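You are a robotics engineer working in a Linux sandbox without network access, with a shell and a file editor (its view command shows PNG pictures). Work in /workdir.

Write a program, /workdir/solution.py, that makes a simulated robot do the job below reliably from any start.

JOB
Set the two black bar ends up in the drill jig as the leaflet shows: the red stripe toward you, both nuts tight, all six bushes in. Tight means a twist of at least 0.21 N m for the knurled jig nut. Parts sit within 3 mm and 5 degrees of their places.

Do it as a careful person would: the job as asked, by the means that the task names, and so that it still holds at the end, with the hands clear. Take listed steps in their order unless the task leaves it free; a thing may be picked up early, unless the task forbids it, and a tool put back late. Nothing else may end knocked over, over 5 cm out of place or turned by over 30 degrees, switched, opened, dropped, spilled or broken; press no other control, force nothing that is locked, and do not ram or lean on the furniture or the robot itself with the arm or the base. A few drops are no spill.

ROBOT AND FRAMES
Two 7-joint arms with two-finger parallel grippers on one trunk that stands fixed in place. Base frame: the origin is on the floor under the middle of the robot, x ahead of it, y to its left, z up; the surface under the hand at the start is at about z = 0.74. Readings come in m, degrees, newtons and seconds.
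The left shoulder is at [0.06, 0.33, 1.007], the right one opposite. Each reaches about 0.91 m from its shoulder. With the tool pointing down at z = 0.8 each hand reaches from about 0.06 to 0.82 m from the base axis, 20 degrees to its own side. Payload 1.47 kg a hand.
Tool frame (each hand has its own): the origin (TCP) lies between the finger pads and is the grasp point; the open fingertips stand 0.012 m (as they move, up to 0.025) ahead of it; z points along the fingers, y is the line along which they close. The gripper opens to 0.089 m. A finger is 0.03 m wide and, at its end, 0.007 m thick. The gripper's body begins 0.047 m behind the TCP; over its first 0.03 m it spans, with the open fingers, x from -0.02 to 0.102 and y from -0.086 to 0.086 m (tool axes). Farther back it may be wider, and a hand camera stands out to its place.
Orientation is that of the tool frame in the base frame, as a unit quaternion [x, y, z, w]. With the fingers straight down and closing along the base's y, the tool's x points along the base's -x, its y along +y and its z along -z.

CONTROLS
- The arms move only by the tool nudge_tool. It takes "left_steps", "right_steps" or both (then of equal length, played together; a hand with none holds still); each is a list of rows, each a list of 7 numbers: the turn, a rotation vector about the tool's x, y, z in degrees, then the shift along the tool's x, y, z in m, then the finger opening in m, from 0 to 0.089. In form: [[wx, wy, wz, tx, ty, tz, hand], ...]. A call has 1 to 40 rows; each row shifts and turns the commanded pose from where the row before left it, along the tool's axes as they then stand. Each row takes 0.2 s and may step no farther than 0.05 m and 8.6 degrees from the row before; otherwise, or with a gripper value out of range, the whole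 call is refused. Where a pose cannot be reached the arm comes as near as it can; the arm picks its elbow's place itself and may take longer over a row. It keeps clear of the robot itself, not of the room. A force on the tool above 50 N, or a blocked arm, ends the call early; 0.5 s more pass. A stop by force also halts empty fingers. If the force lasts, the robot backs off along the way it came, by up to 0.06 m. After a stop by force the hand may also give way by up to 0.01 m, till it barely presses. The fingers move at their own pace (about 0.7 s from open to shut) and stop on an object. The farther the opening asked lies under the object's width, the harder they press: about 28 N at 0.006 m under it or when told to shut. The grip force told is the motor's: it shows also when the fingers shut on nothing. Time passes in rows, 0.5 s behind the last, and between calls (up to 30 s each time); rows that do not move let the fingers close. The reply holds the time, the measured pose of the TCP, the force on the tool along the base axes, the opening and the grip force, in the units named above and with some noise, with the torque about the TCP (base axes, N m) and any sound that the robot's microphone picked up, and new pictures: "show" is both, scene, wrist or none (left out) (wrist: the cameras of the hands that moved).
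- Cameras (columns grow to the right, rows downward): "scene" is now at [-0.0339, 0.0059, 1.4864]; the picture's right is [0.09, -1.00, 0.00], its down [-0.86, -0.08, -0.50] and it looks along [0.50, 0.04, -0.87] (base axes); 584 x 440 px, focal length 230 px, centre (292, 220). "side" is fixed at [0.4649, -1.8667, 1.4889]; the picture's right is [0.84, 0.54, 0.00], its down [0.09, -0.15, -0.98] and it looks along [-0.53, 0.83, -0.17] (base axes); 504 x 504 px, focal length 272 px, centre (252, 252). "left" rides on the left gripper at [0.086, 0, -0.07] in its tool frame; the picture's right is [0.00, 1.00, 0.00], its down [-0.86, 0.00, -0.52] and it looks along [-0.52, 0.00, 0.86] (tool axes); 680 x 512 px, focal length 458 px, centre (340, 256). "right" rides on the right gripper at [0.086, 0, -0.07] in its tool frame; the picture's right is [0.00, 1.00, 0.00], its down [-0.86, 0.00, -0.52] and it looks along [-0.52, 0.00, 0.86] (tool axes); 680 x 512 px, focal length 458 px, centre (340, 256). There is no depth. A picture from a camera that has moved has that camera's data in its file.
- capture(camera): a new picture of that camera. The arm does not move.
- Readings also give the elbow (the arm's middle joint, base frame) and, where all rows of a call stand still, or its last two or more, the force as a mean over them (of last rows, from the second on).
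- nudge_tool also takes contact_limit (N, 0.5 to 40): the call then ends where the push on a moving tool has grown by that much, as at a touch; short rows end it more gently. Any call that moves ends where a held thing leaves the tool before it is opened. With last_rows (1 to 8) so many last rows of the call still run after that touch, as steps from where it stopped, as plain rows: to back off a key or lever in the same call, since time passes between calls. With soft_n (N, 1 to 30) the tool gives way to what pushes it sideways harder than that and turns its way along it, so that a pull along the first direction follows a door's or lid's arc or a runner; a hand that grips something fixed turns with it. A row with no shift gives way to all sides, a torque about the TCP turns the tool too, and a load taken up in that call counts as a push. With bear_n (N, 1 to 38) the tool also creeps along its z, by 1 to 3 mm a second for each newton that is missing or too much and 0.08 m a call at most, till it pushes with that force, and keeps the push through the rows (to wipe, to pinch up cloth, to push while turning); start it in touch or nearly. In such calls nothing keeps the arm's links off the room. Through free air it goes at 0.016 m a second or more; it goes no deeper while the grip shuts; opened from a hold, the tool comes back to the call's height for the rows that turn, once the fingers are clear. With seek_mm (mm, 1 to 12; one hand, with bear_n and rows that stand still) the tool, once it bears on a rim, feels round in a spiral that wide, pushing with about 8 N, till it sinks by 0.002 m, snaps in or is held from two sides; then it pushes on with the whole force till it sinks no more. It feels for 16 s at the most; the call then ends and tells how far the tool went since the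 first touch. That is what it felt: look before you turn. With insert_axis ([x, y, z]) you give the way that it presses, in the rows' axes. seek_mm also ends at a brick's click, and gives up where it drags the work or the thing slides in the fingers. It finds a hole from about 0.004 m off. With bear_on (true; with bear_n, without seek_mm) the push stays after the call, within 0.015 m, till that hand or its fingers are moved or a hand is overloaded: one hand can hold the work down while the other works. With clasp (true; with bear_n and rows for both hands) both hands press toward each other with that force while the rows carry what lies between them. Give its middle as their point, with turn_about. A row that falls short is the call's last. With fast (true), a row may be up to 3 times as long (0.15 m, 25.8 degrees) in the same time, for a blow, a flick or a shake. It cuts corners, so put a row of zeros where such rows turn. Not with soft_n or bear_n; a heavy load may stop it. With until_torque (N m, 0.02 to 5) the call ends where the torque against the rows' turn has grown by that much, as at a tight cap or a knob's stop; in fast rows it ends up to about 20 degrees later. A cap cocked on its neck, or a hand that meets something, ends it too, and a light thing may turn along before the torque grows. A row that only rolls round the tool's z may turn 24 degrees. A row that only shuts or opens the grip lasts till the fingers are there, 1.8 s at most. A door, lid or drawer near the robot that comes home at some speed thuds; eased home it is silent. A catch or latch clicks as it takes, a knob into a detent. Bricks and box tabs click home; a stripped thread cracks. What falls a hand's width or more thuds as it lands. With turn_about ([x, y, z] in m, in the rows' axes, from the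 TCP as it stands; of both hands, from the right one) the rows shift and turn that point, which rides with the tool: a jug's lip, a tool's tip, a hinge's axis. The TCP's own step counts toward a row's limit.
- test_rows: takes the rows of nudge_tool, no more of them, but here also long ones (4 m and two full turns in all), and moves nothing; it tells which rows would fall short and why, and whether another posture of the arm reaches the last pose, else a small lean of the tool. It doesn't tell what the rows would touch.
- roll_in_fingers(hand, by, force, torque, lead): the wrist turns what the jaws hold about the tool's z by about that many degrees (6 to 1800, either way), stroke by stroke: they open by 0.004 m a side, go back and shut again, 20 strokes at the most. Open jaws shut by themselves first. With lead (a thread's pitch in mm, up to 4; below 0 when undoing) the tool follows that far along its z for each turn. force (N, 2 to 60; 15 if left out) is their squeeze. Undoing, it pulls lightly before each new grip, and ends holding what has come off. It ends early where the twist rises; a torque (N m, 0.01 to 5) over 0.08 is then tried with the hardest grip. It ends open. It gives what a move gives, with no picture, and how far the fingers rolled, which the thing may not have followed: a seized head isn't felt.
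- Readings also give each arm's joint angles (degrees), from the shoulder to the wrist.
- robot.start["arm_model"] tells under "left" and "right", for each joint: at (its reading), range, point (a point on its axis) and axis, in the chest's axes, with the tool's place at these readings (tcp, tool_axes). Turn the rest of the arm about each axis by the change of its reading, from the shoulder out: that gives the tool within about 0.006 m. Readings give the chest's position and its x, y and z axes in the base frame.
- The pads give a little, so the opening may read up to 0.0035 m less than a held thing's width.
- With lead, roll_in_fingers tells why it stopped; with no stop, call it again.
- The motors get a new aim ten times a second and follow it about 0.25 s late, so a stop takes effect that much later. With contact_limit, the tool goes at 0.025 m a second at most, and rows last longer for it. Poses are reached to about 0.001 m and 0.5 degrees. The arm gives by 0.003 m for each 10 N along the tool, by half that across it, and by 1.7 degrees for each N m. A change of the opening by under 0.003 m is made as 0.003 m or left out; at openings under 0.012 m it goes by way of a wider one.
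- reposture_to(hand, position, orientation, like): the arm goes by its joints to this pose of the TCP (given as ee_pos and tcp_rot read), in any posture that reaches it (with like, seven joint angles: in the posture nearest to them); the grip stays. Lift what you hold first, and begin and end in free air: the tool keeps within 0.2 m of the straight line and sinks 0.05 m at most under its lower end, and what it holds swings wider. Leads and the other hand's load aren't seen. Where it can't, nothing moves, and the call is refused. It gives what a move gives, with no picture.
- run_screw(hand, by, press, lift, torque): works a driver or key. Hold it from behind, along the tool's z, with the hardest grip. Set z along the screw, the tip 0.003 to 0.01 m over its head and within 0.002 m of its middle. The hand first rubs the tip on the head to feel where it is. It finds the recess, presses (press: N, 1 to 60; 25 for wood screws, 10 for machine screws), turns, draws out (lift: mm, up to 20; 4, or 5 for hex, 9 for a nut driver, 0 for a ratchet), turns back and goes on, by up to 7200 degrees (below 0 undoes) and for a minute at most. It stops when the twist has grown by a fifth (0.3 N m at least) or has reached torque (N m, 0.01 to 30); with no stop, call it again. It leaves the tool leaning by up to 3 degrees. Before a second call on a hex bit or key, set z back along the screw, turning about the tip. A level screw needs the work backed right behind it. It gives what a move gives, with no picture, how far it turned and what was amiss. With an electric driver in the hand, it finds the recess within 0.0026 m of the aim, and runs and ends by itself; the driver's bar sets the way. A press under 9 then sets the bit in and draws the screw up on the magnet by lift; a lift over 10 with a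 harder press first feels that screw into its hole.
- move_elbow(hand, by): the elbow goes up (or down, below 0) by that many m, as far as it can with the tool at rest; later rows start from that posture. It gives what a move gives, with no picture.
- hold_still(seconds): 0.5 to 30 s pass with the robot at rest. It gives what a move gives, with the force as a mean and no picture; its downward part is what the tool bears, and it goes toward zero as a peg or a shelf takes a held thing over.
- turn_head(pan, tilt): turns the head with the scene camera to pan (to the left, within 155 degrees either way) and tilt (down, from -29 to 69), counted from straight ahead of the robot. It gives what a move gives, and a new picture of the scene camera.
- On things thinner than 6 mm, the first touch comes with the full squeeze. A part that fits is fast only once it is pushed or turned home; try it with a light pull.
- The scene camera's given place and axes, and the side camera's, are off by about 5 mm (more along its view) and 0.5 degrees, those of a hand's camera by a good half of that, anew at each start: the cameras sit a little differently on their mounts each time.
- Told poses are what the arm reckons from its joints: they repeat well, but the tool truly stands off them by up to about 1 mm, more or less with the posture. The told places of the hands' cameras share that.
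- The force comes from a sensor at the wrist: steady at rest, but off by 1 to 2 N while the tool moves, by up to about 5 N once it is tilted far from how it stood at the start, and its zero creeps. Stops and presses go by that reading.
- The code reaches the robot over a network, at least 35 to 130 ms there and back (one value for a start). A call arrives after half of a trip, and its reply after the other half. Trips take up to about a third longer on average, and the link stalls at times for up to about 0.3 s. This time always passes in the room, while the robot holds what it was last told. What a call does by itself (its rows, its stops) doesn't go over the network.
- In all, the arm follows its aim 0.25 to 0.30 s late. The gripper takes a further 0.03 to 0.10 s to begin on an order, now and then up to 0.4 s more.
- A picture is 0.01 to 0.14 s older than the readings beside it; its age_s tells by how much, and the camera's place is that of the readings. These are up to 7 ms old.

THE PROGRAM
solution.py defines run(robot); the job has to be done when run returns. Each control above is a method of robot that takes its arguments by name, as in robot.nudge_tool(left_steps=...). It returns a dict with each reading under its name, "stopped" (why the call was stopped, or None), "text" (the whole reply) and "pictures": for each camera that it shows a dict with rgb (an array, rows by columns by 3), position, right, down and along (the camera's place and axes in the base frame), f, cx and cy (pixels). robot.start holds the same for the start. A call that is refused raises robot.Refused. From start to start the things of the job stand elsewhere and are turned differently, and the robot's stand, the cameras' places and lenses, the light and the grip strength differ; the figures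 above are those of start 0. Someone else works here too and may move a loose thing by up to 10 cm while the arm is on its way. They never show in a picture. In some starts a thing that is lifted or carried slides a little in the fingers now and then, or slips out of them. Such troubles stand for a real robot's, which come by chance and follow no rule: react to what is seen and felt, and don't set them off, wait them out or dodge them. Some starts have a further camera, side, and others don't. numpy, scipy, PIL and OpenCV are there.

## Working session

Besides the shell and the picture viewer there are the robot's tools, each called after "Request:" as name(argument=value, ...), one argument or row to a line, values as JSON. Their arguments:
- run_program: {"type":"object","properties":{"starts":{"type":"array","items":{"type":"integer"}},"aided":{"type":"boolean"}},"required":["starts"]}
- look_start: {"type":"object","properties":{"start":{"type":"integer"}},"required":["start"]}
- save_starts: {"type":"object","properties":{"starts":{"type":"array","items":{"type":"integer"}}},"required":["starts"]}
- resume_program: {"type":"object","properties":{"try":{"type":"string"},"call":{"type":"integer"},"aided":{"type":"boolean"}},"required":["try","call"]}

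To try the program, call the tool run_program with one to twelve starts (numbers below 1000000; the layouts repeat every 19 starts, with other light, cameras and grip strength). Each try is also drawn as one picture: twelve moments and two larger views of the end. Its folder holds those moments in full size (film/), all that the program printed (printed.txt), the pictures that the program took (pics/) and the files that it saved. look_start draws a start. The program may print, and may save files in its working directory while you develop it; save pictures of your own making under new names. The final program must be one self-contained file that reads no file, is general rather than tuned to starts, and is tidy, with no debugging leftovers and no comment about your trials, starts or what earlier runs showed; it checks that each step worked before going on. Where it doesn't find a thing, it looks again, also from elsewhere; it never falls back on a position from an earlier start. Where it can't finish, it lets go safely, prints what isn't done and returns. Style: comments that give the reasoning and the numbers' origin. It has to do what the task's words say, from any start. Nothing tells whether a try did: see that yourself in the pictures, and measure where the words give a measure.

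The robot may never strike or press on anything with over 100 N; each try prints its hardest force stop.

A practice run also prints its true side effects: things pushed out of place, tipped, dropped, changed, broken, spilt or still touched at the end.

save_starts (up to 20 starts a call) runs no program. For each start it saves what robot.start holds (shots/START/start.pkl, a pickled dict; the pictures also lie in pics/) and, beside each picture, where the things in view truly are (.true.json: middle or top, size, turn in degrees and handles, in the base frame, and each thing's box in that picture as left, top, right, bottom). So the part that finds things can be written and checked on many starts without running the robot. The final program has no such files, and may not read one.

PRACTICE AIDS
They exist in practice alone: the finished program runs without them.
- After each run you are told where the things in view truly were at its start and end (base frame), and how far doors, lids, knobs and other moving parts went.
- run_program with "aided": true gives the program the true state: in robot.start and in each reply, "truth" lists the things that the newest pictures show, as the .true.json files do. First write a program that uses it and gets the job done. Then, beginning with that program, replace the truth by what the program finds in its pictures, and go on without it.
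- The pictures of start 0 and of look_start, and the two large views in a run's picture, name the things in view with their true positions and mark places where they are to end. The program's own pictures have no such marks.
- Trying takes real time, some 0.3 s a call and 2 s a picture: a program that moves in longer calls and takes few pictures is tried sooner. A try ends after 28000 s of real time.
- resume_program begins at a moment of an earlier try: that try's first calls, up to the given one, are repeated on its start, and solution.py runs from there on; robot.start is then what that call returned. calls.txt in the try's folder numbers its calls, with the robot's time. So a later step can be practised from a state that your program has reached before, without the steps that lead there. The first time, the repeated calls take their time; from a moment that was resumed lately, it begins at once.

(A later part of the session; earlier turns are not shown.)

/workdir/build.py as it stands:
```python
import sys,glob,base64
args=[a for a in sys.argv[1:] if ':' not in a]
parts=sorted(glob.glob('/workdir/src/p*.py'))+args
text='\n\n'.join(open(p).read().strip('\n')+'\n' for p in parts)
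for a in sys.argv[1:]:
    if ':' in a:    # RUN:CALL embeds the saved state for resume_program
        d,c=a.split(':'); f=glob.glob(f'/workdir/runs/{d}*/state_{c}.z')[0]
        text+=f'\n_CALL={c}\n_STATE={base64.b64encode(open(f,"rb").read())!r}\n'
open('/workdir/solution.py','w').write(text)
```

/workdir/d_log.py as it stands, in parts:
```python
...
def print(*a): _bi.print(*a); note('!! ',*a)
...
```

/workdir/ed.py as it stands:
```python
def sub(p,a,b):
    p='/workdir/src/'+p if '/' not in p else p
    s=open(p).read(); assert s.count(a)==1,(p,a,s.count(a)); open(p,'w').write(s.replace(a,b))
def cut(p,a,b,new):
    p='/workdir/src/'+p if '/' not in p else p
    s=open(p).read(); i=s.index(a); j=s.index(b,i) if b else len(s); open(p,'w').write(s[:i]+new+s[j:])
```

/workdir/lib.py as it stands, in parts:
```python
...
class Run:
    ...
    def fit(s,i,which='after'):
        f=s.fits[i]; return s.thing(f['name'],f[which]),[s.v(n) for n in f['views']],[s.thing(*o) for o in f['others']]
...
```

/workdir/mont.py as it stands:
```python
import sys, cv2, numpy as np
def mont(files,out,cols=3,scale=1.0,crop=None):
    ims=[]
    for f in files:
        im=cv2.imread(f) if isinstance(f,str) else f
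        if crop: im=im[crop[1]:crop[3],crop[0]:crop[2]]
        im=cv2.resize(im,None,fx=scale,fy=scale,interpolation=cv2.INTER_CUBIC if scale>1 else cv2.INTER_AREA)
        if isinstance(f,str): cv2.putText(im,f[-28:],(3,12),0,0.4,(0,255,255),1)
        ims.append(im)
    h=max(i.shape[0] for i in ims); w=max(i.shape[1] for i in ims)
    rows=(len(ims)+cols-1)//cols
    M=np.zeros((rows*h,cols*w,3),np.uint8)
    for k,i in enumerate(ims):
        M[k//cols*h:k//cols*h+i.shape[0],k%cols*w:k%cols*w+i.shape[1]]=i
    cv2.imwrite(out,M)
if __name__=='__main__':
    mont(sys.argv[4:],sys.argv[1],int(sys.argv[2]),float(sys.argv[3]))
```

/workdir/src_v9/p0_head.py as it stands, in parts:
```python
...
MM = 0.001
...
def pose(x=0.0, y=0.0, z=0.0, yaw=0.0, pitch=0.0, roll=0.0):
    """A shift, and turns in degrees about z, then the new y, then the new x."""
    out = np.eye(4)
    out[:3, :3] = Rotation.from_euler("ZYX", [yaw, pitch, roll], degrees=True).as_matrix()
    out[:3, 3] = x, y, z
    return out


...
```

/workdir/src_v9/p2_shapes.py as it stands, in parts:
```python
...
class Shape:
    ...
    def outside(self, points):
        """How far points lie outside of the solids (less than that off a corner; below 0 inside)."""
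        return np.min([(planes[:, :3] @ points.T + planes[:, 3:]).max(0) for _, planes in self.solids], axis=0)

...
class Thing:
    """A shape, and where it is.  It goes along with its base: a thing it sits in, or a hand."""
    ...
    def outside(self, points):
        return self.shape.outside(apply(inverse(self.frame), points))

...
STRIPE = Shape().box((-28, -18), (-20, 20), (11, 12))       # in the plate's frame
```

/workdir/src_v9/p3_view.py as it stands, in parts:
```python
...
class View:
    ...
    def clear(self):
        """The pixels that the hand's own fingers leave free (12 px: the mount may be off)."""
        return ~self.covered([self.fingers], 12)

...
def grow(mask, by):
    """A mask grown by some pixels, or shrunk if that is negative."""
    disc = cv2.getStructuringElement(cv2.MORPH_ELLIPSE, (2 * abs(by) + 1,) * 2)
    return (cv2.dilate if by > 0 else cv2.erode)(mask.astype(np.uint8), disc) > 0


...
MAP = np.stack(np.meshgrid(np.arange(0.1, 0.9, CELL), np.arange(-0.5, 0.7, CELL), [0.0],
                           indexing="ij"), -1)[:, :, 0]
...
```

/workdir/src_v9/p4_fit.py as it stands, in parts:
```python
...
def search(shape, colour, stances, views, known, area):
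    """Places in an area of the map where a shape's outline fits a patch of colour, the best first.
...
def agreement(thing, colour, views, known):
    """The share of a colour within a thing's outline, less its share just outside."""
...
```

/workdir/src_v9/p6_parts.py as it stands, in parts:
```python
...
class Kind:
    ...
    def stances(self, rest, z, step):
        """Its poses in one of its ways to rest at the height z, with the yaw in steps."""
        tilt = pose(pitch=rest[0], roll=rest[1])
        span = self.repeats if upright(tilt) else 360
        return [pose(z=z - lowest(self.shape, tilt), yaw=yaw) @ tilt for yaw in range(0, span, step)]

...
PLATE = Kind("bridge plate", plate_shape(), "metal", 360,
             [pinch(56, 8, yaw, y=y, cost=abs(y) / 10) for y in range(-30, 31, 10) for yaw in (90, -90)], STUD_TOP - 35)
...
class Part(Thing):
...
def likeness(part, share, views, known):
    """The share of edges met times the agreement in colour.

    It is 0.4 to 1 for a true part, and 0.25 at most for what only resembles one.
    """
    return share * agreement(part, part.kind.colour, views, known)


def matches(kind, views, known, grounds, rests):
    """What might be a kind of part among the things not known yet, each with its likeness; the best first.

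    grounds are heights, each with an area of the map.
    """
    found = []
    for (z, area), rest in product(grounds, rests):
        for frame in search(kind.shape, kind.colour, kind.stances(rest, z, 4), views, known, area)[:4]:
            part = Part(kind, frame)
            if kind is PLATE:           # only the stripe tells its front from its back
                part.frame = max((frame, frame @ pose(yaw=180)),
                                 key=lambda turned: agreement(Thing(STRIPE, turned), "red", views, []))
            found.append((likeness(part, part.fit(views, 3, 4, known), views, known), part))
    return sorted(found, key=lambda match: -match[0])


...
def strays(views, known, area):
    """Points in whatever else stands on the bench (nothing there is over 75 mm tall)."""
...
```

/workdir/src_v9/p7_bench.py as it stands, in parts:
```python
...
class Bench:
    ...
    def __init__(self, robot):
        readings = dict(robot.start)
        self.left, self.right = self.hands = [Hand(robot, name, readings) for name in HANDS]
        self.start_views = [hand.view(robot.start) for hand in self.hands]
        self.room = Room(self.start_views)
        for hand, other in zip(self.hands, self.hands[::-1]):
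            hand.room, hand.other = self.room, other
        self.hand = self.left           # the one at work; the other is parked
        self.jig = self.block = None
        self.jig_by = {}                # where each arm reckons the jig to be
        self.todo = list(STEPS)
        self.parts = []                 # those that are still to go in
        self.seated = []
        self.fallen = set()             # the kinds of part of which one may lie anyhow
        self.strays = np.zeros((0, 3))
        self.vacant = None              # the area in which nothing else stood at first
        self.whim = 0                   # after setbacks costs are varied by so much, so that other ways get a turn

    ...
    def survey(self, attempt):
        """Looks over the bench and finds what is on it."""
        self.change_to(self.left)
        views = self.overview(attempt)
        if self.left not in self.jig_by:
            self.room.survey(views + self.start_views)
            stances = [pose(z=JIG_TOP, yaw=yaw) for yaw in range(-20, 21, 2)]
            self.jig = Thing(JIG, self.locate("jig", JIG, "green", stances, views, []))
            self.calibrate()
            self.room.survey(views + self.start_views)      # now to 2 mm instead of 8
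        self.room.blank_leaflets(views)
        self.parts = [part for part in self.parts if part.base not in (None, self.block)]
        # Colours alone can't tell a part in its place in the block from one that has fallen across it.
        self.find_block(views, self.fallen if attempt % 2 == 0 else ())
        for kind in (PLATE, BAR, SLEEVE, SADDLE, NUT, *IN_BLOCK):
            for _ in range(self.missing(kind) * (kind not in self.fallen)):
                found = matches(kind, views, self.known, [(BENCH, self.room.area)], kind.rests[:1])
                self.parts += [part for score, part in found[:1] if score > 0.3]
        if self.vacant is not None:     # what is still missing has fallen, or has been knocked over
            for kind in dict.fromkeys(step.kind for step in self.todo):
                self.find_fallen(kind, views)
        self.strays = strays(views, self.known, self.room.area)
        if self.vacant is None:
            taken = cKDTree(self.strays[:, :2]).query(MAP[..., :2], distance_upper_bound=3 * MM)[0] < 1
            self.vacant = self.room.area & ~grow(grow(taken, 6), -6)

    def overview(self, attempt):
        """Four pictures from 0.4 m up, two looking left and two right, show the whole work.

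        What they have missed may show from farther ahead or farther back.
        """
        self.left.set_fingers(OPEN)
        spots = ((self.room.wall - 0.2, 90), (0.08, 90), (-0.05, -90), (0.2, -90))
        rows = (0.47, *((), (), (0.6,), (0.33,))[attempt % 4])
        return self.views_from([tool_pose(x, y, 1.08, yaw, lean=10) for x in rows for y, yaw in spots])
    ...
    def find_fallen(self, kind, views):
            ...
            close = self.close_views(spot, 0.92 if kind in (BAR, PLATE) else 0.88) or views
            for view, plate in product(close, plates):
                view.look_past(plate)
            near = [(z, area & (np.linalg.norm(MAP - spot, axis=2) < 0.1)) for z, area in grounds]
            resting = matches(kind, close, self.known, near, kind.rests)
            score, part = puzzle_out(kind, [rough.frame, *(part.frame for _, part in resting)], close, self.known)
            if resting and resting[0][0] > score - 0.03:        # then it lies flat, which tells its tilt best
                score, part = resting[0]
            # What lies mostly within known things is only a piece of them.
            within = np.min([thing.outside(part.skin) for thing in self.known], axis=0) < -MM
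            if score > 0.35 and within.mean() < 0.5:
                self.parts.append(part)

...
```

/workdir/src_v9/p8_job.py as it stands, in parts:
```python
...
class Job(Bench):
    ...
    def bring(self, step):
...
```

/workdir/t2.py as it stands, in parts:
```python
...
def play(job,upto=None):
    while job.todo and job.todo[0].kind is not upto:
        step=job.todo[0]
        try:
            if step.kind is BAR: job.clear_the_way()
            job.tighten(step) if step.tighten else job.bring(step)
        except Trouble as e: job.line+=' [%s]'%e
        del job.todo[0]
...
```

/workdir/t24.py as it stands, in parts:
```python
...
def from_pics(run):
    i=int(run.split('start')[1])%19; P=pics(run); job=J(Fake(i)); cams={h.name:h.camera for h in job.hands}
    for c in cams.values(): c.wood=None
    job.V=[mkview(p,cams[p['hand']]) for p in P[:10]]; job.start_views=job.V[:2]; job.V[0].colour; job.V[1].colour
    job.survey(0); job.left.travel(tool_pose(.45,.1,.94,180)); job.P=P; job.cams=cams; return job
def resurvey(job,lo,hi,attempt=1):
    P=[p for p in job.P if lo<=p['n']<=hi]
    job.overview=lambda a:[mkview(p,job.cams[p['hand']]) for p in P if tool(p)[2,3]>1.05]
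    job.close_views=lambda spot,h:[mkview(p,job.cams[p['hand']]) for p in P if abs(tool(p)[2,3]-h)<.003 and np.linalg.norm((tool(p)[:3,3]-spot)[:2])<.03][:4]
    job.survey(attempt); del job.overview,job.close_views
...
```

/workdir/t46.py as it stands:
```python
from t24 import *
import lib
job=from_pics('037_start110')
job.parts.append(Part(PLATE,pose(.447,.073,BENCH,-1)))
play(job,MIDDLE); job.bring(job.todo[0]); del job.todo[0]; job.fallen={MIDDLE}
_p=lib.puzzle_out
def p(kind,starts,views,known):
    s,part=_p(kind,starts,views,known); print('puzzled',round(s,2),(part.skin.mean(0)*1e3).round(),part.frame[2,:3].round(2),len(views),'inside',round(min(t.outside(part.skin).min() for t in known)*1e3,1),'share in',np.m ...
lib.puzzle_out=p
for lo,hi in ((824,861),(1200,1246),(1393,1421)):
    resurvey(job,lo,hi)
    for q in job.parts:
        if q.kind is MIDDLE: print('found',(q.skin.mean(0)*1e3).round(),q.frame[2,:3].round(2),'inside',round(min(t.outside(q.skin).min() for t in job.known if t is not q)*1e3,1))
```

```bash
cd /workdir && export OPENBLAS_NUM_THREADS=1 && ls runs | tr '\n' ' ' && cat > t47.py <<'E'
# first survey of many runs: likeness of true and false matches, with one fit and with two
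from t24 import *
import lib
rows=[]
def matches2(kind, views, known, grounds, rests):
    found = []
    for (z, area), rest in product(grounds, rests):
        for frame in search(kind.shape, kind.colour, kind.stances(rest, z, 4), views, known, area)[:4]:
            part = Part(kind, frame)
            if kind is PLATE:
                part.frame = max((frame, frame @ pose(yaw=180)), key=lambda turned: agreement(Thing(STRIPE, turned), "red", views, []))
            a=likeness(part, part.fit(views, 3, 4, known), views, known)
            b=likeness(part, part.fit(views, 3, 4, known), views, known)
            found.append((b, part, a))
    found.sort(key=lambda m:-m[0])
    rows.append((kind.name,found[0][2],found[0][0],found[0][1].frame[:2,3].copy(),[(m[2],m[0],m[1].frame[:2,3].copy()) for m in found[1:]])) if found else 0
    return [m[:2] for m in found]
lib.matches=matches2
runs=[d for d in sorted(glob.glob('runs/0*_start*')) if int(d[5:8])>=19 and d.split('start')[1].isdigit()]
for d in runs[int(sys.argv[1])::2]:
    rows.clear()
    try: job=from_pics(d[5:])
    except Exception as e: print(d,'ERR',repr(e)[:60]); continue
    T=np.array([r[3] for r in rows]); F=[(m[0],m[1],r[0]) for r in rows for m in r[4] if not any(q[0]==r[0] and np.linalg.norm(q[3]-m[2])<.01 for q in rows)] or [(0,0,'')]
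    a=min(rows,key=lambda r:r[1]); b=min(rows,key=lambda r:r[2]); fa=max(F,key=lambda f:f[0]); fb=max(F,key=lambda f:f[1])
    print(d[5:],len(job.parts),'true1 %.2f %s true2 %.2f %s | false1 %.2f %s false2 %.2f %s'%(a[1],a[0][:3],b[2],b[0][:3],fa[0],fa[2][:3],fb[1],fb[2][:3]),flush=True)
E
(timeout 560 python3 t47.py 0 > o1.txt 2>&1 &); timeout 560 python3 t47.py 1 > o2.txt 2>&1; cat o1.txt o2.txt | sort
```

```text
002_start0 003_start0 004_start14 005_start0 005_start7 006_start0 006_start7 007_start10 007_start11 007_start13 007_start15 007_start17 007_start2 007_start4 007_start6 007_start8 007_start9 008_start4 009_start4 010_start1 010_start3 010_start5 011_start3 012_start3 013_start3 014_start19 014_start20 014_start21 014_start22 014_start23 014_start24 014_start25 014_start26 014_start27 014_start28 014_start29 014_start30 015_start31 015_start32 015_start33 015_start34 015_start35 015_start36 015_start37 015_start38 015_start39 015_start40 016_start33 016_start34 016_start36 016_start41 016_start42 016_start43 016_start44 016_start45 017_start19 017_start20 017_start21 017_start22 017_start23 017_start24 017_start25 017_start26 017_start27 017_start28 017_start29 017_start30 018_start46 018_start47 018_start48 018_start49 018_start50 018_start51 018_start52 018_start53 018_start54 018_start55 018_start56 018_start57 019_start58 019_start59 019_start60 019_start61 019_start62 019_start63 019_start64 019_start65 019_start66 019_start67 019_start68 019_start69 020_start58 020_start62 020_start69 021_start58 021_start62 022_start58 022_start69 023_start49 023_start53 023_start58 023_start62 023_start69 024_start49 024_start53 024_start58 024_start62 024_start69 025_start70 025_start71 025_start72 025_start73 025_start74 025_start75 025_start76 025_start77 025_start78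 025_start79 025_start80 025_start81 026_start82 026_start83 026_start84 026_start85 026_start86 026_start87 026_start88 026_start89 026_start90 026_start91 026_start92 026_start93 027_start87 028_start87 029_start87 030_start87 031_start62 031_start70 031_start76 031_start78 031_start81 031_start87 032_start70 032_start76 032_start78 032_start81 032_start87 033_start70 033_start76 033_start78 033_start87 034_start70 034_start76 034_start78 034_start81 035_start70 035_start78 036_start100 036_start101 036_start102 036_start103 036_start104 036_start105 036_start94 036_start95 036_start96 036_start97 036_start98 036_start99 037_start106 037_start107 037_start108 037_start109 037_start110 037_start111 037_start112 037_start113 037_start114 037_start115 037_start116 037_start117 025_start70 19 true1 0.60 bar true2 0.60 bar | false1 0.23 sad false2 0.24 sad
025_start71 19 true1 0.57 nut true2 0.57 nut | false1 0.18 sad false2 0.19 sad
025_start72 19 true1 0.65 bar true2 0.64 bar | false1 0.24 sad false2 0.23 sad
025_start73 19 true1 0.59 bar true2 0.60 bar | false1 0.26 sad false2 0.25 sad
025_start74 19 true1 0.48 nut true2 0.49 nut | false1 0.21 sad false2 0.23 sad
025_start75 19 true1 0.54 bar true2 0.55 bar | false1 0.40 sad false2 0.42 sad
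025_start76 19 true1 0.48 bar true2 0.48 bar | false1 0.28 sad false2 0.30 sad
025_start77 19 true1 0.54 bar true2 0.54 bar | false1 0.17 sad false2 0.20 sad
025_start78 19 true1 0.53 bar true2 0.53 bar | false1 0.19 sad false2 0.18 sad
025_start79 19 true1 0.48 bar true2 0.48 bar | false1 0.29 sad false2 0.21 sad
025_start80 19 true1 0.65 bar true2 0.64 bar | false1 0.36 sad false2 0.37 sad
025_start81 19 true1 0.63 bar true2 0.63 bar | false1 0.26 nut false2 0.25 nut
026_start82 19 true1 0.52 bar true2 0.52 bar | false1 0.23 nut false2 0.23 nut
026_start83 19 true1 0.57 bar true2 0.57 bar | false1 0.28 sad false2 0.29 nut
026_start84 19 true1 0.60 bar true2 0.59 bar | false1 0.21 nut false2 0.21 nut
026_start85 19 true1 0.48 bar true2 0.48 bar | false1 0.22 sad false2 0.23 sad
026_start86 19 true1 0.59 bar true2 0.59 bar | false1 0.29 sad false2 0.31 sad
026_start87 19 true1 0.50 bar true2 0.50 bar | false1 0.25 nut false2 0.23 nut
026_start88 19 true1 0.58 bar true2 0.58 bar | false1 0.22 sad false2 0.22 sad
026_start89 19 true1 0.55 bar true2 0.55 bar | false1 0.25 sad false2 0.24 sad
026_start90 19 true1 0.63 bar true2 0.64 bar | false1 0.19 sad false2 0.21 sad
026_start91 19 true1 0.61 bar true2 0.61 bar | false1 0.25 sad false2 0.27 sad
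026_start92 19 true1 0.34 nut true2 0.35 nut | false1 0.22 sad false2 0.24 sad
026_start93 19 true1 0.67 bar true2 0.66 bar | false1 0.22 sad false2 0.22 sad
027_start87 19 true1 0.50 bar true2 0.50 bar | false1 0.21 sad false2 0.21 nut
031_start62 19 true1 0.49 bar true2 0.50 bar | false1 0.33 sad false2 0.32 sad
031_start70 19 true1 0.56 bar true2 0.56 bar | false1 0.22 sad false2 0.23 sad
031_start76 19 true1 0.48 bar true2 0.49 bar | false1 0.25 sad false2 0.27 bri
031_start78 19 true1 0.55 bar true2 0.55 bar | false1 0.18 sad false2 0.19 sad
031_start81 19 true1 0.61 bar true2 0.60 bar | false1 0.28 nut false2 0.29 nut
031_start87 19 true1 0.51 bar true2 0.52 bar | false1 0.22 nut false2 0.22 nut
032_start70 19 true1 0.59 bar true2 0.61 bar | false1 0.23 sad false2 0.22 sad
032_start76 19 true1 0.48 bar true2 0.48 bar | false1 0.26 sad false2 0.26 sad
032_start78 19 true1 0.55 bar true2 0.55 bar | false1 0.18 sad false2 0.18 sad
032_start81 19 true1 0.59 bar true2 0.59 bar | false1 0.26 nut false2 0.28 nut
032_start87 19 true1 0.52 bar true2 0.52 bar | false1 0.23 nut false2 0.23 nut
033_start70 19 true1 0.59 bar true2 0.60 bar | false1 0.26 sad false2 0.26 sad
033_start76 19 true1 0.48 bar true2 0.48 bar | false1 0.27 nut false2 0.27 sad
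033_start78 19 true1 0.56 bar true2 0.56 bar | false1 0.16 sad false2 0.17 sad
033_start87 19 true1 0.51 bar true2 0.51 bar | false1 0.24 nut false2 0.27 nut
034_start70 19 true1 0.56 bar true2 0.56 bar | false1 0.23 sad false2 0.21 sad
034_start76 19 true1 0.49 bar true2 0.48 bar | false1 0.29 sad false2 0.28 sad
034_start78 19 true1 0.55 bar true2 0.55 bar | false1 0.16 sad false2 0.18 sad
034_start81 19 true1 0.61 bar true2 0.60 bar | false1 0.28 nut false2 0.31 nut
035_start70 19 true1 0.61 bar true2 0.60 bar | false1 0.26 sad false2 0.24 sad
035_start78 19 true1 0.59 bar true2 0.58 bar | false1 0.17 sad false2 0.18 sad
036_start100 19 true1 0.55 bar true2 0.55 bar | false1 0.32 sad false2 0.33 sad
036_start101 19 true1 0.57 bar true2 0.57 bar | false1 0.22 sad false2 0.22 sad
036_start102 19 true1 0.51 bar true2 0.51 bar | false1 0.24 sad false2 0.22 sad
036_start103 19 true1 0.59 bar true2 0.59 bar | false1 0.17 sad false2 0.18 sad
036_start104 19 true1 0.64 bar true2 0.64 bar | false1 0.33 sad false2 0.22 sad
036_start105 19 true1 0.46 bar true2 0.47 bar | false1 0.31 sad false2 0.30 sad
036_start94 19 true1 0.63 bar true2 0.62 bar | false1 0.21 sad false2 0.22 sad
036_start95 19 true1 0.46 bar true2 0.46 bar | false1 0.38 sad false2 0.40 sad
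036_start96 19 true1 0.67 bar true2 0.66 bar | false1 0.25 sad false2 0.24 sad
036_start97 19 true1 0.47 bar true2 0.48 bar | false1 0.19 sad false2 0.19 sad
036_start98 19 true1 0.45 bar true2 0.45 bar | false1 0.22 sad false2 0.21 sad
036_start99 19 true1 0.71 bar true2 0.70 bar | false1 0.32 sad false2 0.32 sad
037_start106 19 true1 0.44 bar true2 0.44 bar | false1 0.18 nut false2 0.18 sad
037_start107 19 true1 0.50 bar true2 0.52 bar | false1 0.20 sad false2 0.22 sad
037_start108 19 true1 0.57 bar true2 0.58 bar | false1 0.22 nut false2 0.23 nut
037_start109 19 true1 0.61 bar true2 0.61 bar | false1 0.33 bri false2 0.32 bri
037_start110 19 true1 0.21 bri true2 0.64 bar | false1 0.21 nut false2 0.21 nut
037_start111 19 true1 0.64 bar true2 0.64 bar | false1 0.45 sad false2 0.45 sad
037_start112 19 true1 0.63 bar true2 0.62 bar | false1 0.18 nut false2 0.20 sad
037_start113 19 true1 0.51 nut true2 0.50 bar | false1 0.24 sad false2 0.25 sad
037_start114 19 true1 0.49 bar true2 0.49 bar | false1 0.16 sad false2 0.15 sad
037_start115 19 true1 0.58 bar true2 0.59 bar | false1 0.23 sad false2 0.22 sad
037_start116 19 true1 0.44 bar true2 0.44 bar | false1 0.19 sad false2 0.24 sad
037_start117 19 true1 0.53 bar true2 0.53 bar | false1 0.32 sad false2 0.32 sad
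runs/019_start58 ERR IndexError('list index out of range')
runs/019_start59 ERR IndexError('list index out of range')
runs/019_start60 ERR IndexError('list index out of range')
runs/019_start61 ERR IndexError('list index out of range')
runs/019_start62 ERR IndexError('list index out of range')
runs/019_start63 ERR IndexError('list index out of range')
runs/019_start64 ERR IndexError('list index out of range')
runs/019_start65 ERR IndexError('list index out of range')
runs/019_start66 ERR IndexError('list index out of range')
runs/019_start67 ERR IndexError('list index out of range')
runs/019_start68 ERR IndexError('list index out of range')
runs/019_start69 ERR IndexError('list index out of range')
runs/020_start58 ERR IndexError('list index out of range')
runs/020_start62 ERR IndexError('list index out of range')
runs/020_start69 ERR IndexError('list index out of range')
runs/021_start58 ERR IndexError('list index out of range')
runs/021_start62 ERR IndexError('list index out of range')
runs/022_start58 ERR IndexError('list index out of range')
runs/022_start69 ERR IndexError('list index out of range')
runs/023_start49 ERR IndexError('list index out of range')
runs/023_start53 ERR IndexError('list index out of range')
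runs/023_start58 ERR IndexError('list index out of range')
runs/023_start62 ERR IndexError('list index out of range')
runs/023_start69 ERR IndexError('list index out of range')
runs/024_start49 ERR IndexError('list index out of range')
runs/024_start53 ERR IndexError('list index out of range')
runs/024_start58 ERR IndexError('list index out of range')
runs/024_start62 ERR IndexError('list index out of range')
runs/024_start69 ERR IndexError('list index out of range')
runs/028_start87 ERR IndexError('list index out of range')
runs/029_start87 ERR Trouble("the left camera doesn't show the jig as it should b
runs/030_start87 ERR Trouble("the left camera doesn't show the jig as it should b
```

```bash
cd /workdir && export OPENBLAS_NUM_THREADS=1 && python3 - <<'E'
from ed import *
sub('p6_parts.py','''            found.append((likeness(part, part.fit(views, 3, 4, known), views, known), part))
''','''            part.fit(views, 3, 4, known)        # a long one may get only part of the way in one fit
            found.append((likeness(part, part.fit(views, 3, 4, known), views, known), part))
''')
E
sed -i '/^job.parts.append/d' t46.py; timeout 570 python3 t46.py
```

```text
puzzled 0.59 [429.   7. 750.] [ 0.09 -0.   -1.  ] 4 inside 56.6 share in 0.0
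found [429.   7. 750.] [ 0.09 -0.   -1.  ] inside 56.6
puzzled 0.53 [428.   7. 750.] [ 0.04 -0.   -1.  ] 7 inside 57.1 share in 0.0
found [428.   6. 749.] [ 0. -0. -1.] inside 57.2
puzzled 0.62 [428.   6. 750.] [ 0.08  0.   -1.  ] 4 inside 57.1 share in 0.0
found [428.   6. 750.] [ 0.08  0.   -1.  ] inside 57.1
```

```bash
cd /workdir && export OPENBLAS_NUM_THREADS=1 && sed 's/^play(job,MIDDLE)/job.vacant\&=np.linalg.norm(MAP-(.428,.007,0),axis=2)>.03; play(job,MIDDLE)/; s/((824,861),(1200,1246),(1393,1421))/((824,861),(1200,1246),(1393,1421),(1251,1322))/' t46.py > t48.py && timeout 570 python3 t48.py; python3 t22.py 037_start110 854 856 859 861
```

```text
puzzled 0.18 [ 516. -280.  766.] [ 0.89 -0.   -0.46] 4 inside 155.5 share in 0.0
puzzled 0.52 [ 518. -375.  749.] [0.92 0.   0.4 ] 4 inside 233.5 share in 0.0
found [ 518. -375.  749.] [0.92 0.   0.4 ] inside 233.5
puzzled 0.17 [ 516. -348.  757.] [0.32 0.   0.95] 4 inside 210.1 share in 0.0
puzzled 0.14 [ 586. -344.  747.] [0.98 0.   0.19] 4 inside 220.9 share in 0.0
puzzled 0.39 [569. -16. 812.] [ 0.84  0.   -0.55] 4 inside -6.0 share in 0.41
found [569. -16. 812.] [ 0.84  0.   -0.55] inside -6.0
puzzled 0.39 [570. -20. 811.] [ 0.78 -0.   -0.62] 4 inside -6.0 share in 0.54
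puzzled 0.47 [627.  27. 749.] [ 0.98 -0.   -0.22] 4 inside -1.6 share in 0.01
found [627.  27. 749.] [ 0.98 -0.   -0.22] inside -1.6
puzzled 0.18 [ 516. -349.  754.] [0.54 0.   0.84] 4 inside 211.9 share in 0.0
puzzled 0.16 [ 536. -345.  753.] [ 0.68 -0.   -0.73] 4 inside 206.8 share in 0.0
puzzled 0.58 [569. -19. 805.] [0.99 0.   0.17] 4 inside -6.0 share in 0.75
puzzled 0.55 [574. -16. 809.] [ 0.84 -0.   -0.55] 4 inside -5.9 share in 0.59
puzzled 0.53 [499.  92. 784.] [0.92 0.   0.39] 8 inside -5.8 share in 0.46
found [499.  92. 784.] [0.92 0.   0.39] inside -5.8
```

View /workdir/v/a.png

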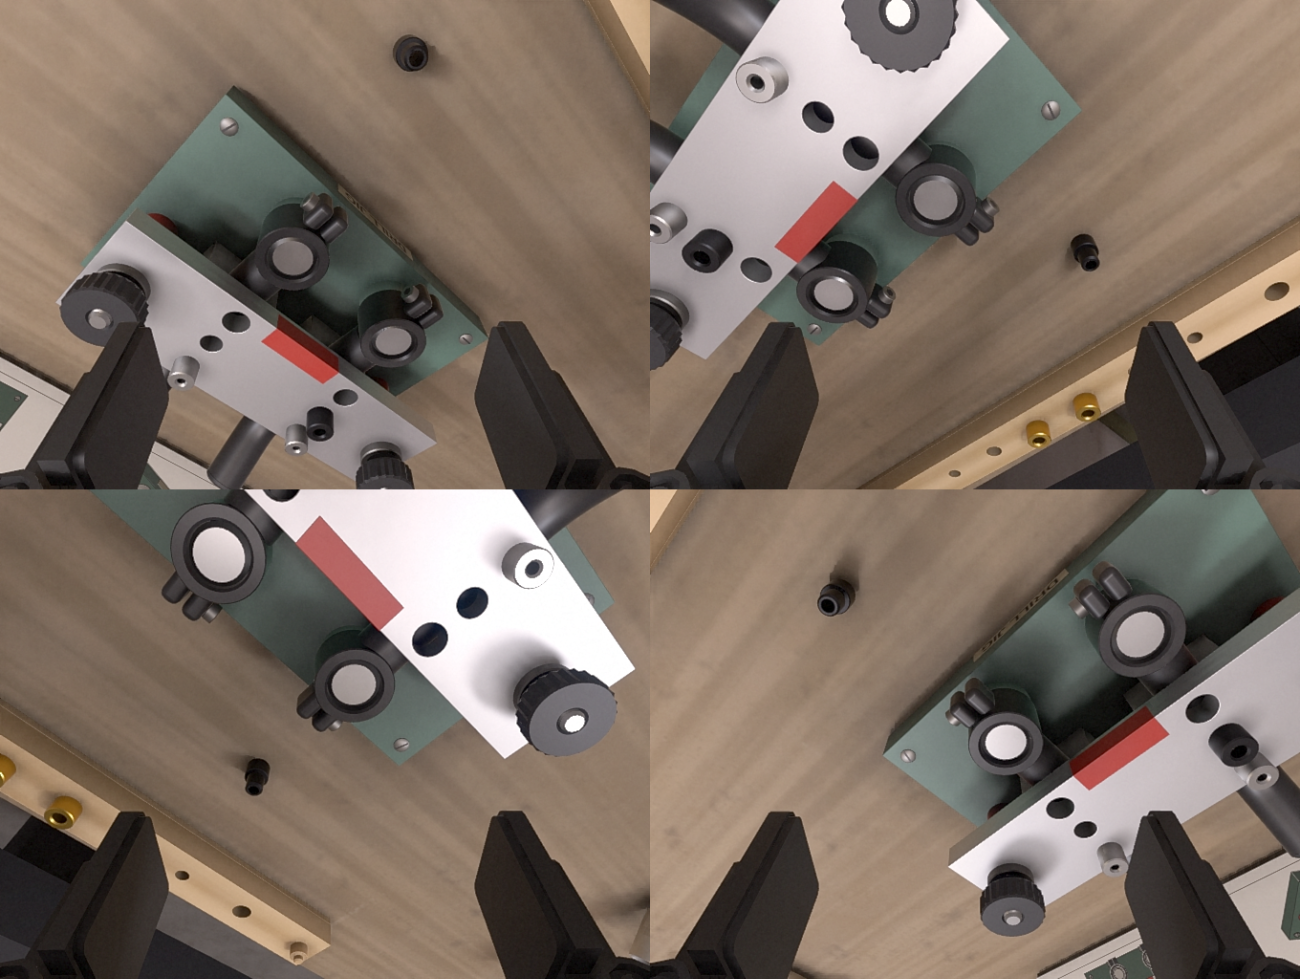

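```bash
cd /workdir && export OPENBLAS_NUM_THREADS=1 && diff -r src src_v9; python3 - <<'E'
from ed import *
sub('p7_bench.py','''        self.vacant = None              # the area in which nothing else stood at first
''','''        self.vacant = None              # the area that has been seen free of things that aren't the job's
''')
sub('p7_bench.py','''        if self.vacant is None:
            taken = cKDTree(self.strays[:, :2]).query(MAP[..., :2], distance_upper_bound=3 * MM)[0] < 1
            self.vacant = self.room.area & ~grow(grow(taken, 6), -6)
''','''        taken = cKDTree(self.strays[:, :2]).query(MAP[..., :2], distance_upper_bound=3 * MM)[0] < 1
        vacant = self.room.area & ~grow(grow(taken, 6), -6)
        if self.vacant is not None:     # what seemed to be a stray may have turned out to be a part
            vacant = self.vacant | vacant & self.round_parts()
        self.vacant = vacant

    def round_parts(self):
        """The area within 25 mm of the parts that have been found."""
        skin = np.vstack([thing.skin[:, :2] for thing in self.known])
        return cKDTree(skin).query(MAP[..., :2], distance_upper_bound=25 * MM)[0] < 1
''')
sub('p7_bench.py','''            # What lies mostly within known things is only a piece of them.
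            within = np.min([thing.outside(part.skin) for thing in self.known], axis=0) < -MM
            if score > 0.35 and within.mean() < 0.5:
''','''            # What lies within known things is only a piece of them, though up to half of a part fits in a hole.
            within = sum(np.mean(thing.outside(part.skin) < -MM) * (1 if thing in (self.jig, self.block, *plates) else 2)
                         for thing in self.known)
            if score > 0.35 and within < 0.5:
''')
E
awk 'length>120' src/*.py; sed -n 28,66p src/p7_bench.py
```

```text
diff -r src/p6_parts.py src_v9/p6_parts.py
246d245
<             part.fit(views, 3, 4, known)        # a long one may get only part of the way in one fit
            within = sum(np.mean(thing.outside(part.skin) < -MM) * (1 if thing in (self.jig, self.block, *plates) else 2)
    @property
    def plate(self):
        """The bridge plate, once it is on the jig."""
        return next((part for part in self.seated if part.kind is PLATE), None)

    def survey(self, attempt):
        """Looks over the bench and finds what is on it."""
        self.change_to(self.left)
        views = self.overview(attempt)
        if self.left not in self.jig_by:
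            self.room.survey(views + self.start_views)
            stances = [pose(z=JIG_TOP, yaw=yaw) for yaw in range(-20, 21, 2)]
            self.jig = Thing(JIG, self.locate("jig", JIG, "green", stances, views, []))
            self.calibrate()
            self.room.survey(views + self.start_views)      # now to 2 mm instead of 8
        self.room.blank_leaflets(views)
        self.parts = [part for part in self.parts if part.base not in (None, self.block)]
        # Colours alone can't tell a part in its place in the block from one that has fallen across it.
        self.find_block(views, self.fallen if attempt % 2 == 0 else ())
        for kind in (PLATE, BAR, SLEEVE, SADDLE, NUT, *IN_BLOCK):
            for _ in range(self.missing(kind) * (kind not in self.fallen)):
                found = matches(kind, views, self.known, [(BENCH, self.room.area)], kind.rests[:1])
                self.parts += [part for score, part in found[:1] if score > 0.3]
        if self.vacant is not None:     # what is still missing has fallen, or has been knocked over
            for kind in dict.fromkeys(step.kind for step in self.todo):
                self.find_fallen(kind, views)
        self.strays = strays(views, self.known, self.room.area)
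        taken = cKDTree(self.strays[:, :2]).query(MAP[..., :2], distance_upper_bound=3 * MM)[0] < 1
        vacant = self.room.area & ~grow(grow(taken, 6), -6)
        if self.vacant is not None:     # what seemed to be a stray may have turned out to be a part
            vacant = self.vacant | vacant & self.round_parts()
        self.vacant = vacant

    def round_parts(self):
        """The area within 25 mm of the parts that have been found."""
        skin = np.vstack([thing.skin[:, :2] for thing in self.known])
        return cKDTree(skin).query(MAP[..., :2], distance_upper_bound=25 * MM)[0] < 1

    def overview(self, attempt):
```

```bash
cd /workdir && export OPENBLAS_NUM_THREADS=1 && python3 - <<'E'
from ed import *
cut('p7_bench.py','''        if self.vacant is not None:     # what seemed''','''    def overview(''','''        self.vacant = vacant if self.vacant is None else vacant | self.vacant       # a stray may prove to be a part

''')
sub('p7_bench.py','''            within = sum(np.mean(thing.outside(part.skin) < -MM) * (1 if thing in (self.jig, self.block, *plates) else 2)
                         for thing in self.known)
            if score > 0.35 and within < 0.5:
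''','''            holed = (self.jig, self.block, *plates)
            within = [np.mean(thing.outside(part.skin) < -MM) * (1 if thing in holed else 2) for thing in self.known]
            if score > 0.35 and sum(within) < 0.5:
''')
E
awk 'length>120' src/*.py; cat > t49.py <<'E'
# the plate missed at first: its place has to become searchable later
from t24 import *
import lib
_m=lib.matches
lib.matches=lambda kind,*a:[] if kind is PLATE else _m(kind,*a)
job=from_pics('037_start110'); lib.matches=_m
at=lambda: job.vacant[np.linalg.norm(MAP-(.428,.007,0),axis=2)<.004].mean()
print(len(job.parts),at(),job.vacant.sum()); resurvey(job,5,13); print(len(job.parts),at(),job.vacant.sum())
play(job,MIDDLE); job.bring(job.todo[0]); del job.todo[0]; job.fallen={MIDDLE}
resurvey(job,681,693); print(at(),job.vacant.sum(),[(str(q),(q.skin.mean(0)*1e3).round(),q.frame[2,2].round(2)) for q in job.parts])
job.line=''
try: job.bring(job.todo[0])
except Trouble as e: print(e)
print(job.line)
E
(timeout 500 python3 t48.py > o1.txt 2>&1 &) ; timeout 500 python3 t49.py; sleep 45; cat o1.txt
```

```text
18 0.0 98846
19 1.0 102378
1.0 102716 [('large bush', array([345.,  74., 765.]), np.float64(1.0)), ('large bush', array([346., 114., 765.]), np.float64(1.0)), ('middle bush', array([428.,   7., 750.]), np.float64(-1.0))]
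 mid:rL31>(440,0 side) mid:rL5>(420,40 side) mid:rL65>(440,60) mid:r1
```

```bash
cd /workdir && cat o1.txt; diff -r src src_v9; awk 'length>120' src/*.py; df -h /workdir | tail -1; du -sh runs
```

```text
puzzled 0.18 [ 516. -280.  766.] [ 0.89 -0.   -0.46] 4 inside 155.5 share in 0.0
puzzled 0.52 [ 518. -375.  749.] [0.92 0.   0.4 ] 4 inside 233.5 share in 0.0
found [ 518. -375.  749.] [0.92 0.   0.4 ] inside 233.5
puzzled 0.17 [ 516. -348.  760.] [0.15 0.   0.99] 4 inside 210.2 share in 0.0
puzzled 0.38 [428.   7. 750.] [ 0. -0. -1.] 4 inside 57.3 share in 0.0
found [428.   6. 749.] [-0. -0. -1.] inside 57.3
puzzled 0.62 [428.   7. 750.] [ 0.08  0.   -1.  ] 4 inside 57.2 share in 0.0
found [428.   7. 750.] [ 0.08  0.   -1.  ] inside 57.2
puzzled 0.62 [428.   7. 750.] [ 0.08 -0.   -1.  ] 8 inside 57.1 share in 0.0
found [428.   7. 749.] [-0. -0. -1.] inside 57.1
diff -r src/p6_parts.py src_v9/p6_parts.py
246d245
<             part.fit(views, 3, 4, known)        # a long one may get only part of the way in one fit
diff -r src/p7_bench.py src_v9/p7_bench.py
21c21
<         self.vacant = None              # the area that has been seen free of things that aren't the job's
---
>         self.vacant = None              # the area in which nothing else stood at first
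55,57c55,57
<         taken = cKDTree(self.strays[:, :2]).query(MAP[..., :2], distance_upper_bound=3 * MM)[0] < 1
<         vacant = self.room.area & ~grow(grow(taken, 6), -6)
<         self.vacant = vacant if self.vacant is None else vacant | self.vacant       # a stray may prove to be a part
---
>         if self.vacant is None:
>             taken = cKDTree(self.strays[:, :2]).query(MAP[..., :2], distance_upper_bound=3 * MM)[0] < 1
>             self.vacant = self.room.area & ~grow(grow(taken, 6), -6)
157,160c157,159
<             # What lies within known things is only a piece of them, though up to half of a part fits in a hole.
<             holed = (self.jig, self.block, *plates)
<             within = [np.mean(thing.outside(part.skin) < -MM) * (1 if thing in holed else 2) for thing in self.known]
<             if score > 0.35 and sum(within) < 0.5:
---
>             # What lies mostly within known things is only a piece of them.
>             within = np.min([thing.outside(part.skin) for thing in self.known], axis=0) < -MM
>             if score > 0.35 and within.mean() < 0.5:
/dev/vda        252G  9.9G   72G  13% /
7.4G	runs
```

```bash
cd /workdir && python3 build.py && cp solution.py final_v10.py && rm -rf src_v10 && cp -r src src_v10 && python3 -c "import solution" && wc -l solution.py
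```

```text
1946 solution.py
```

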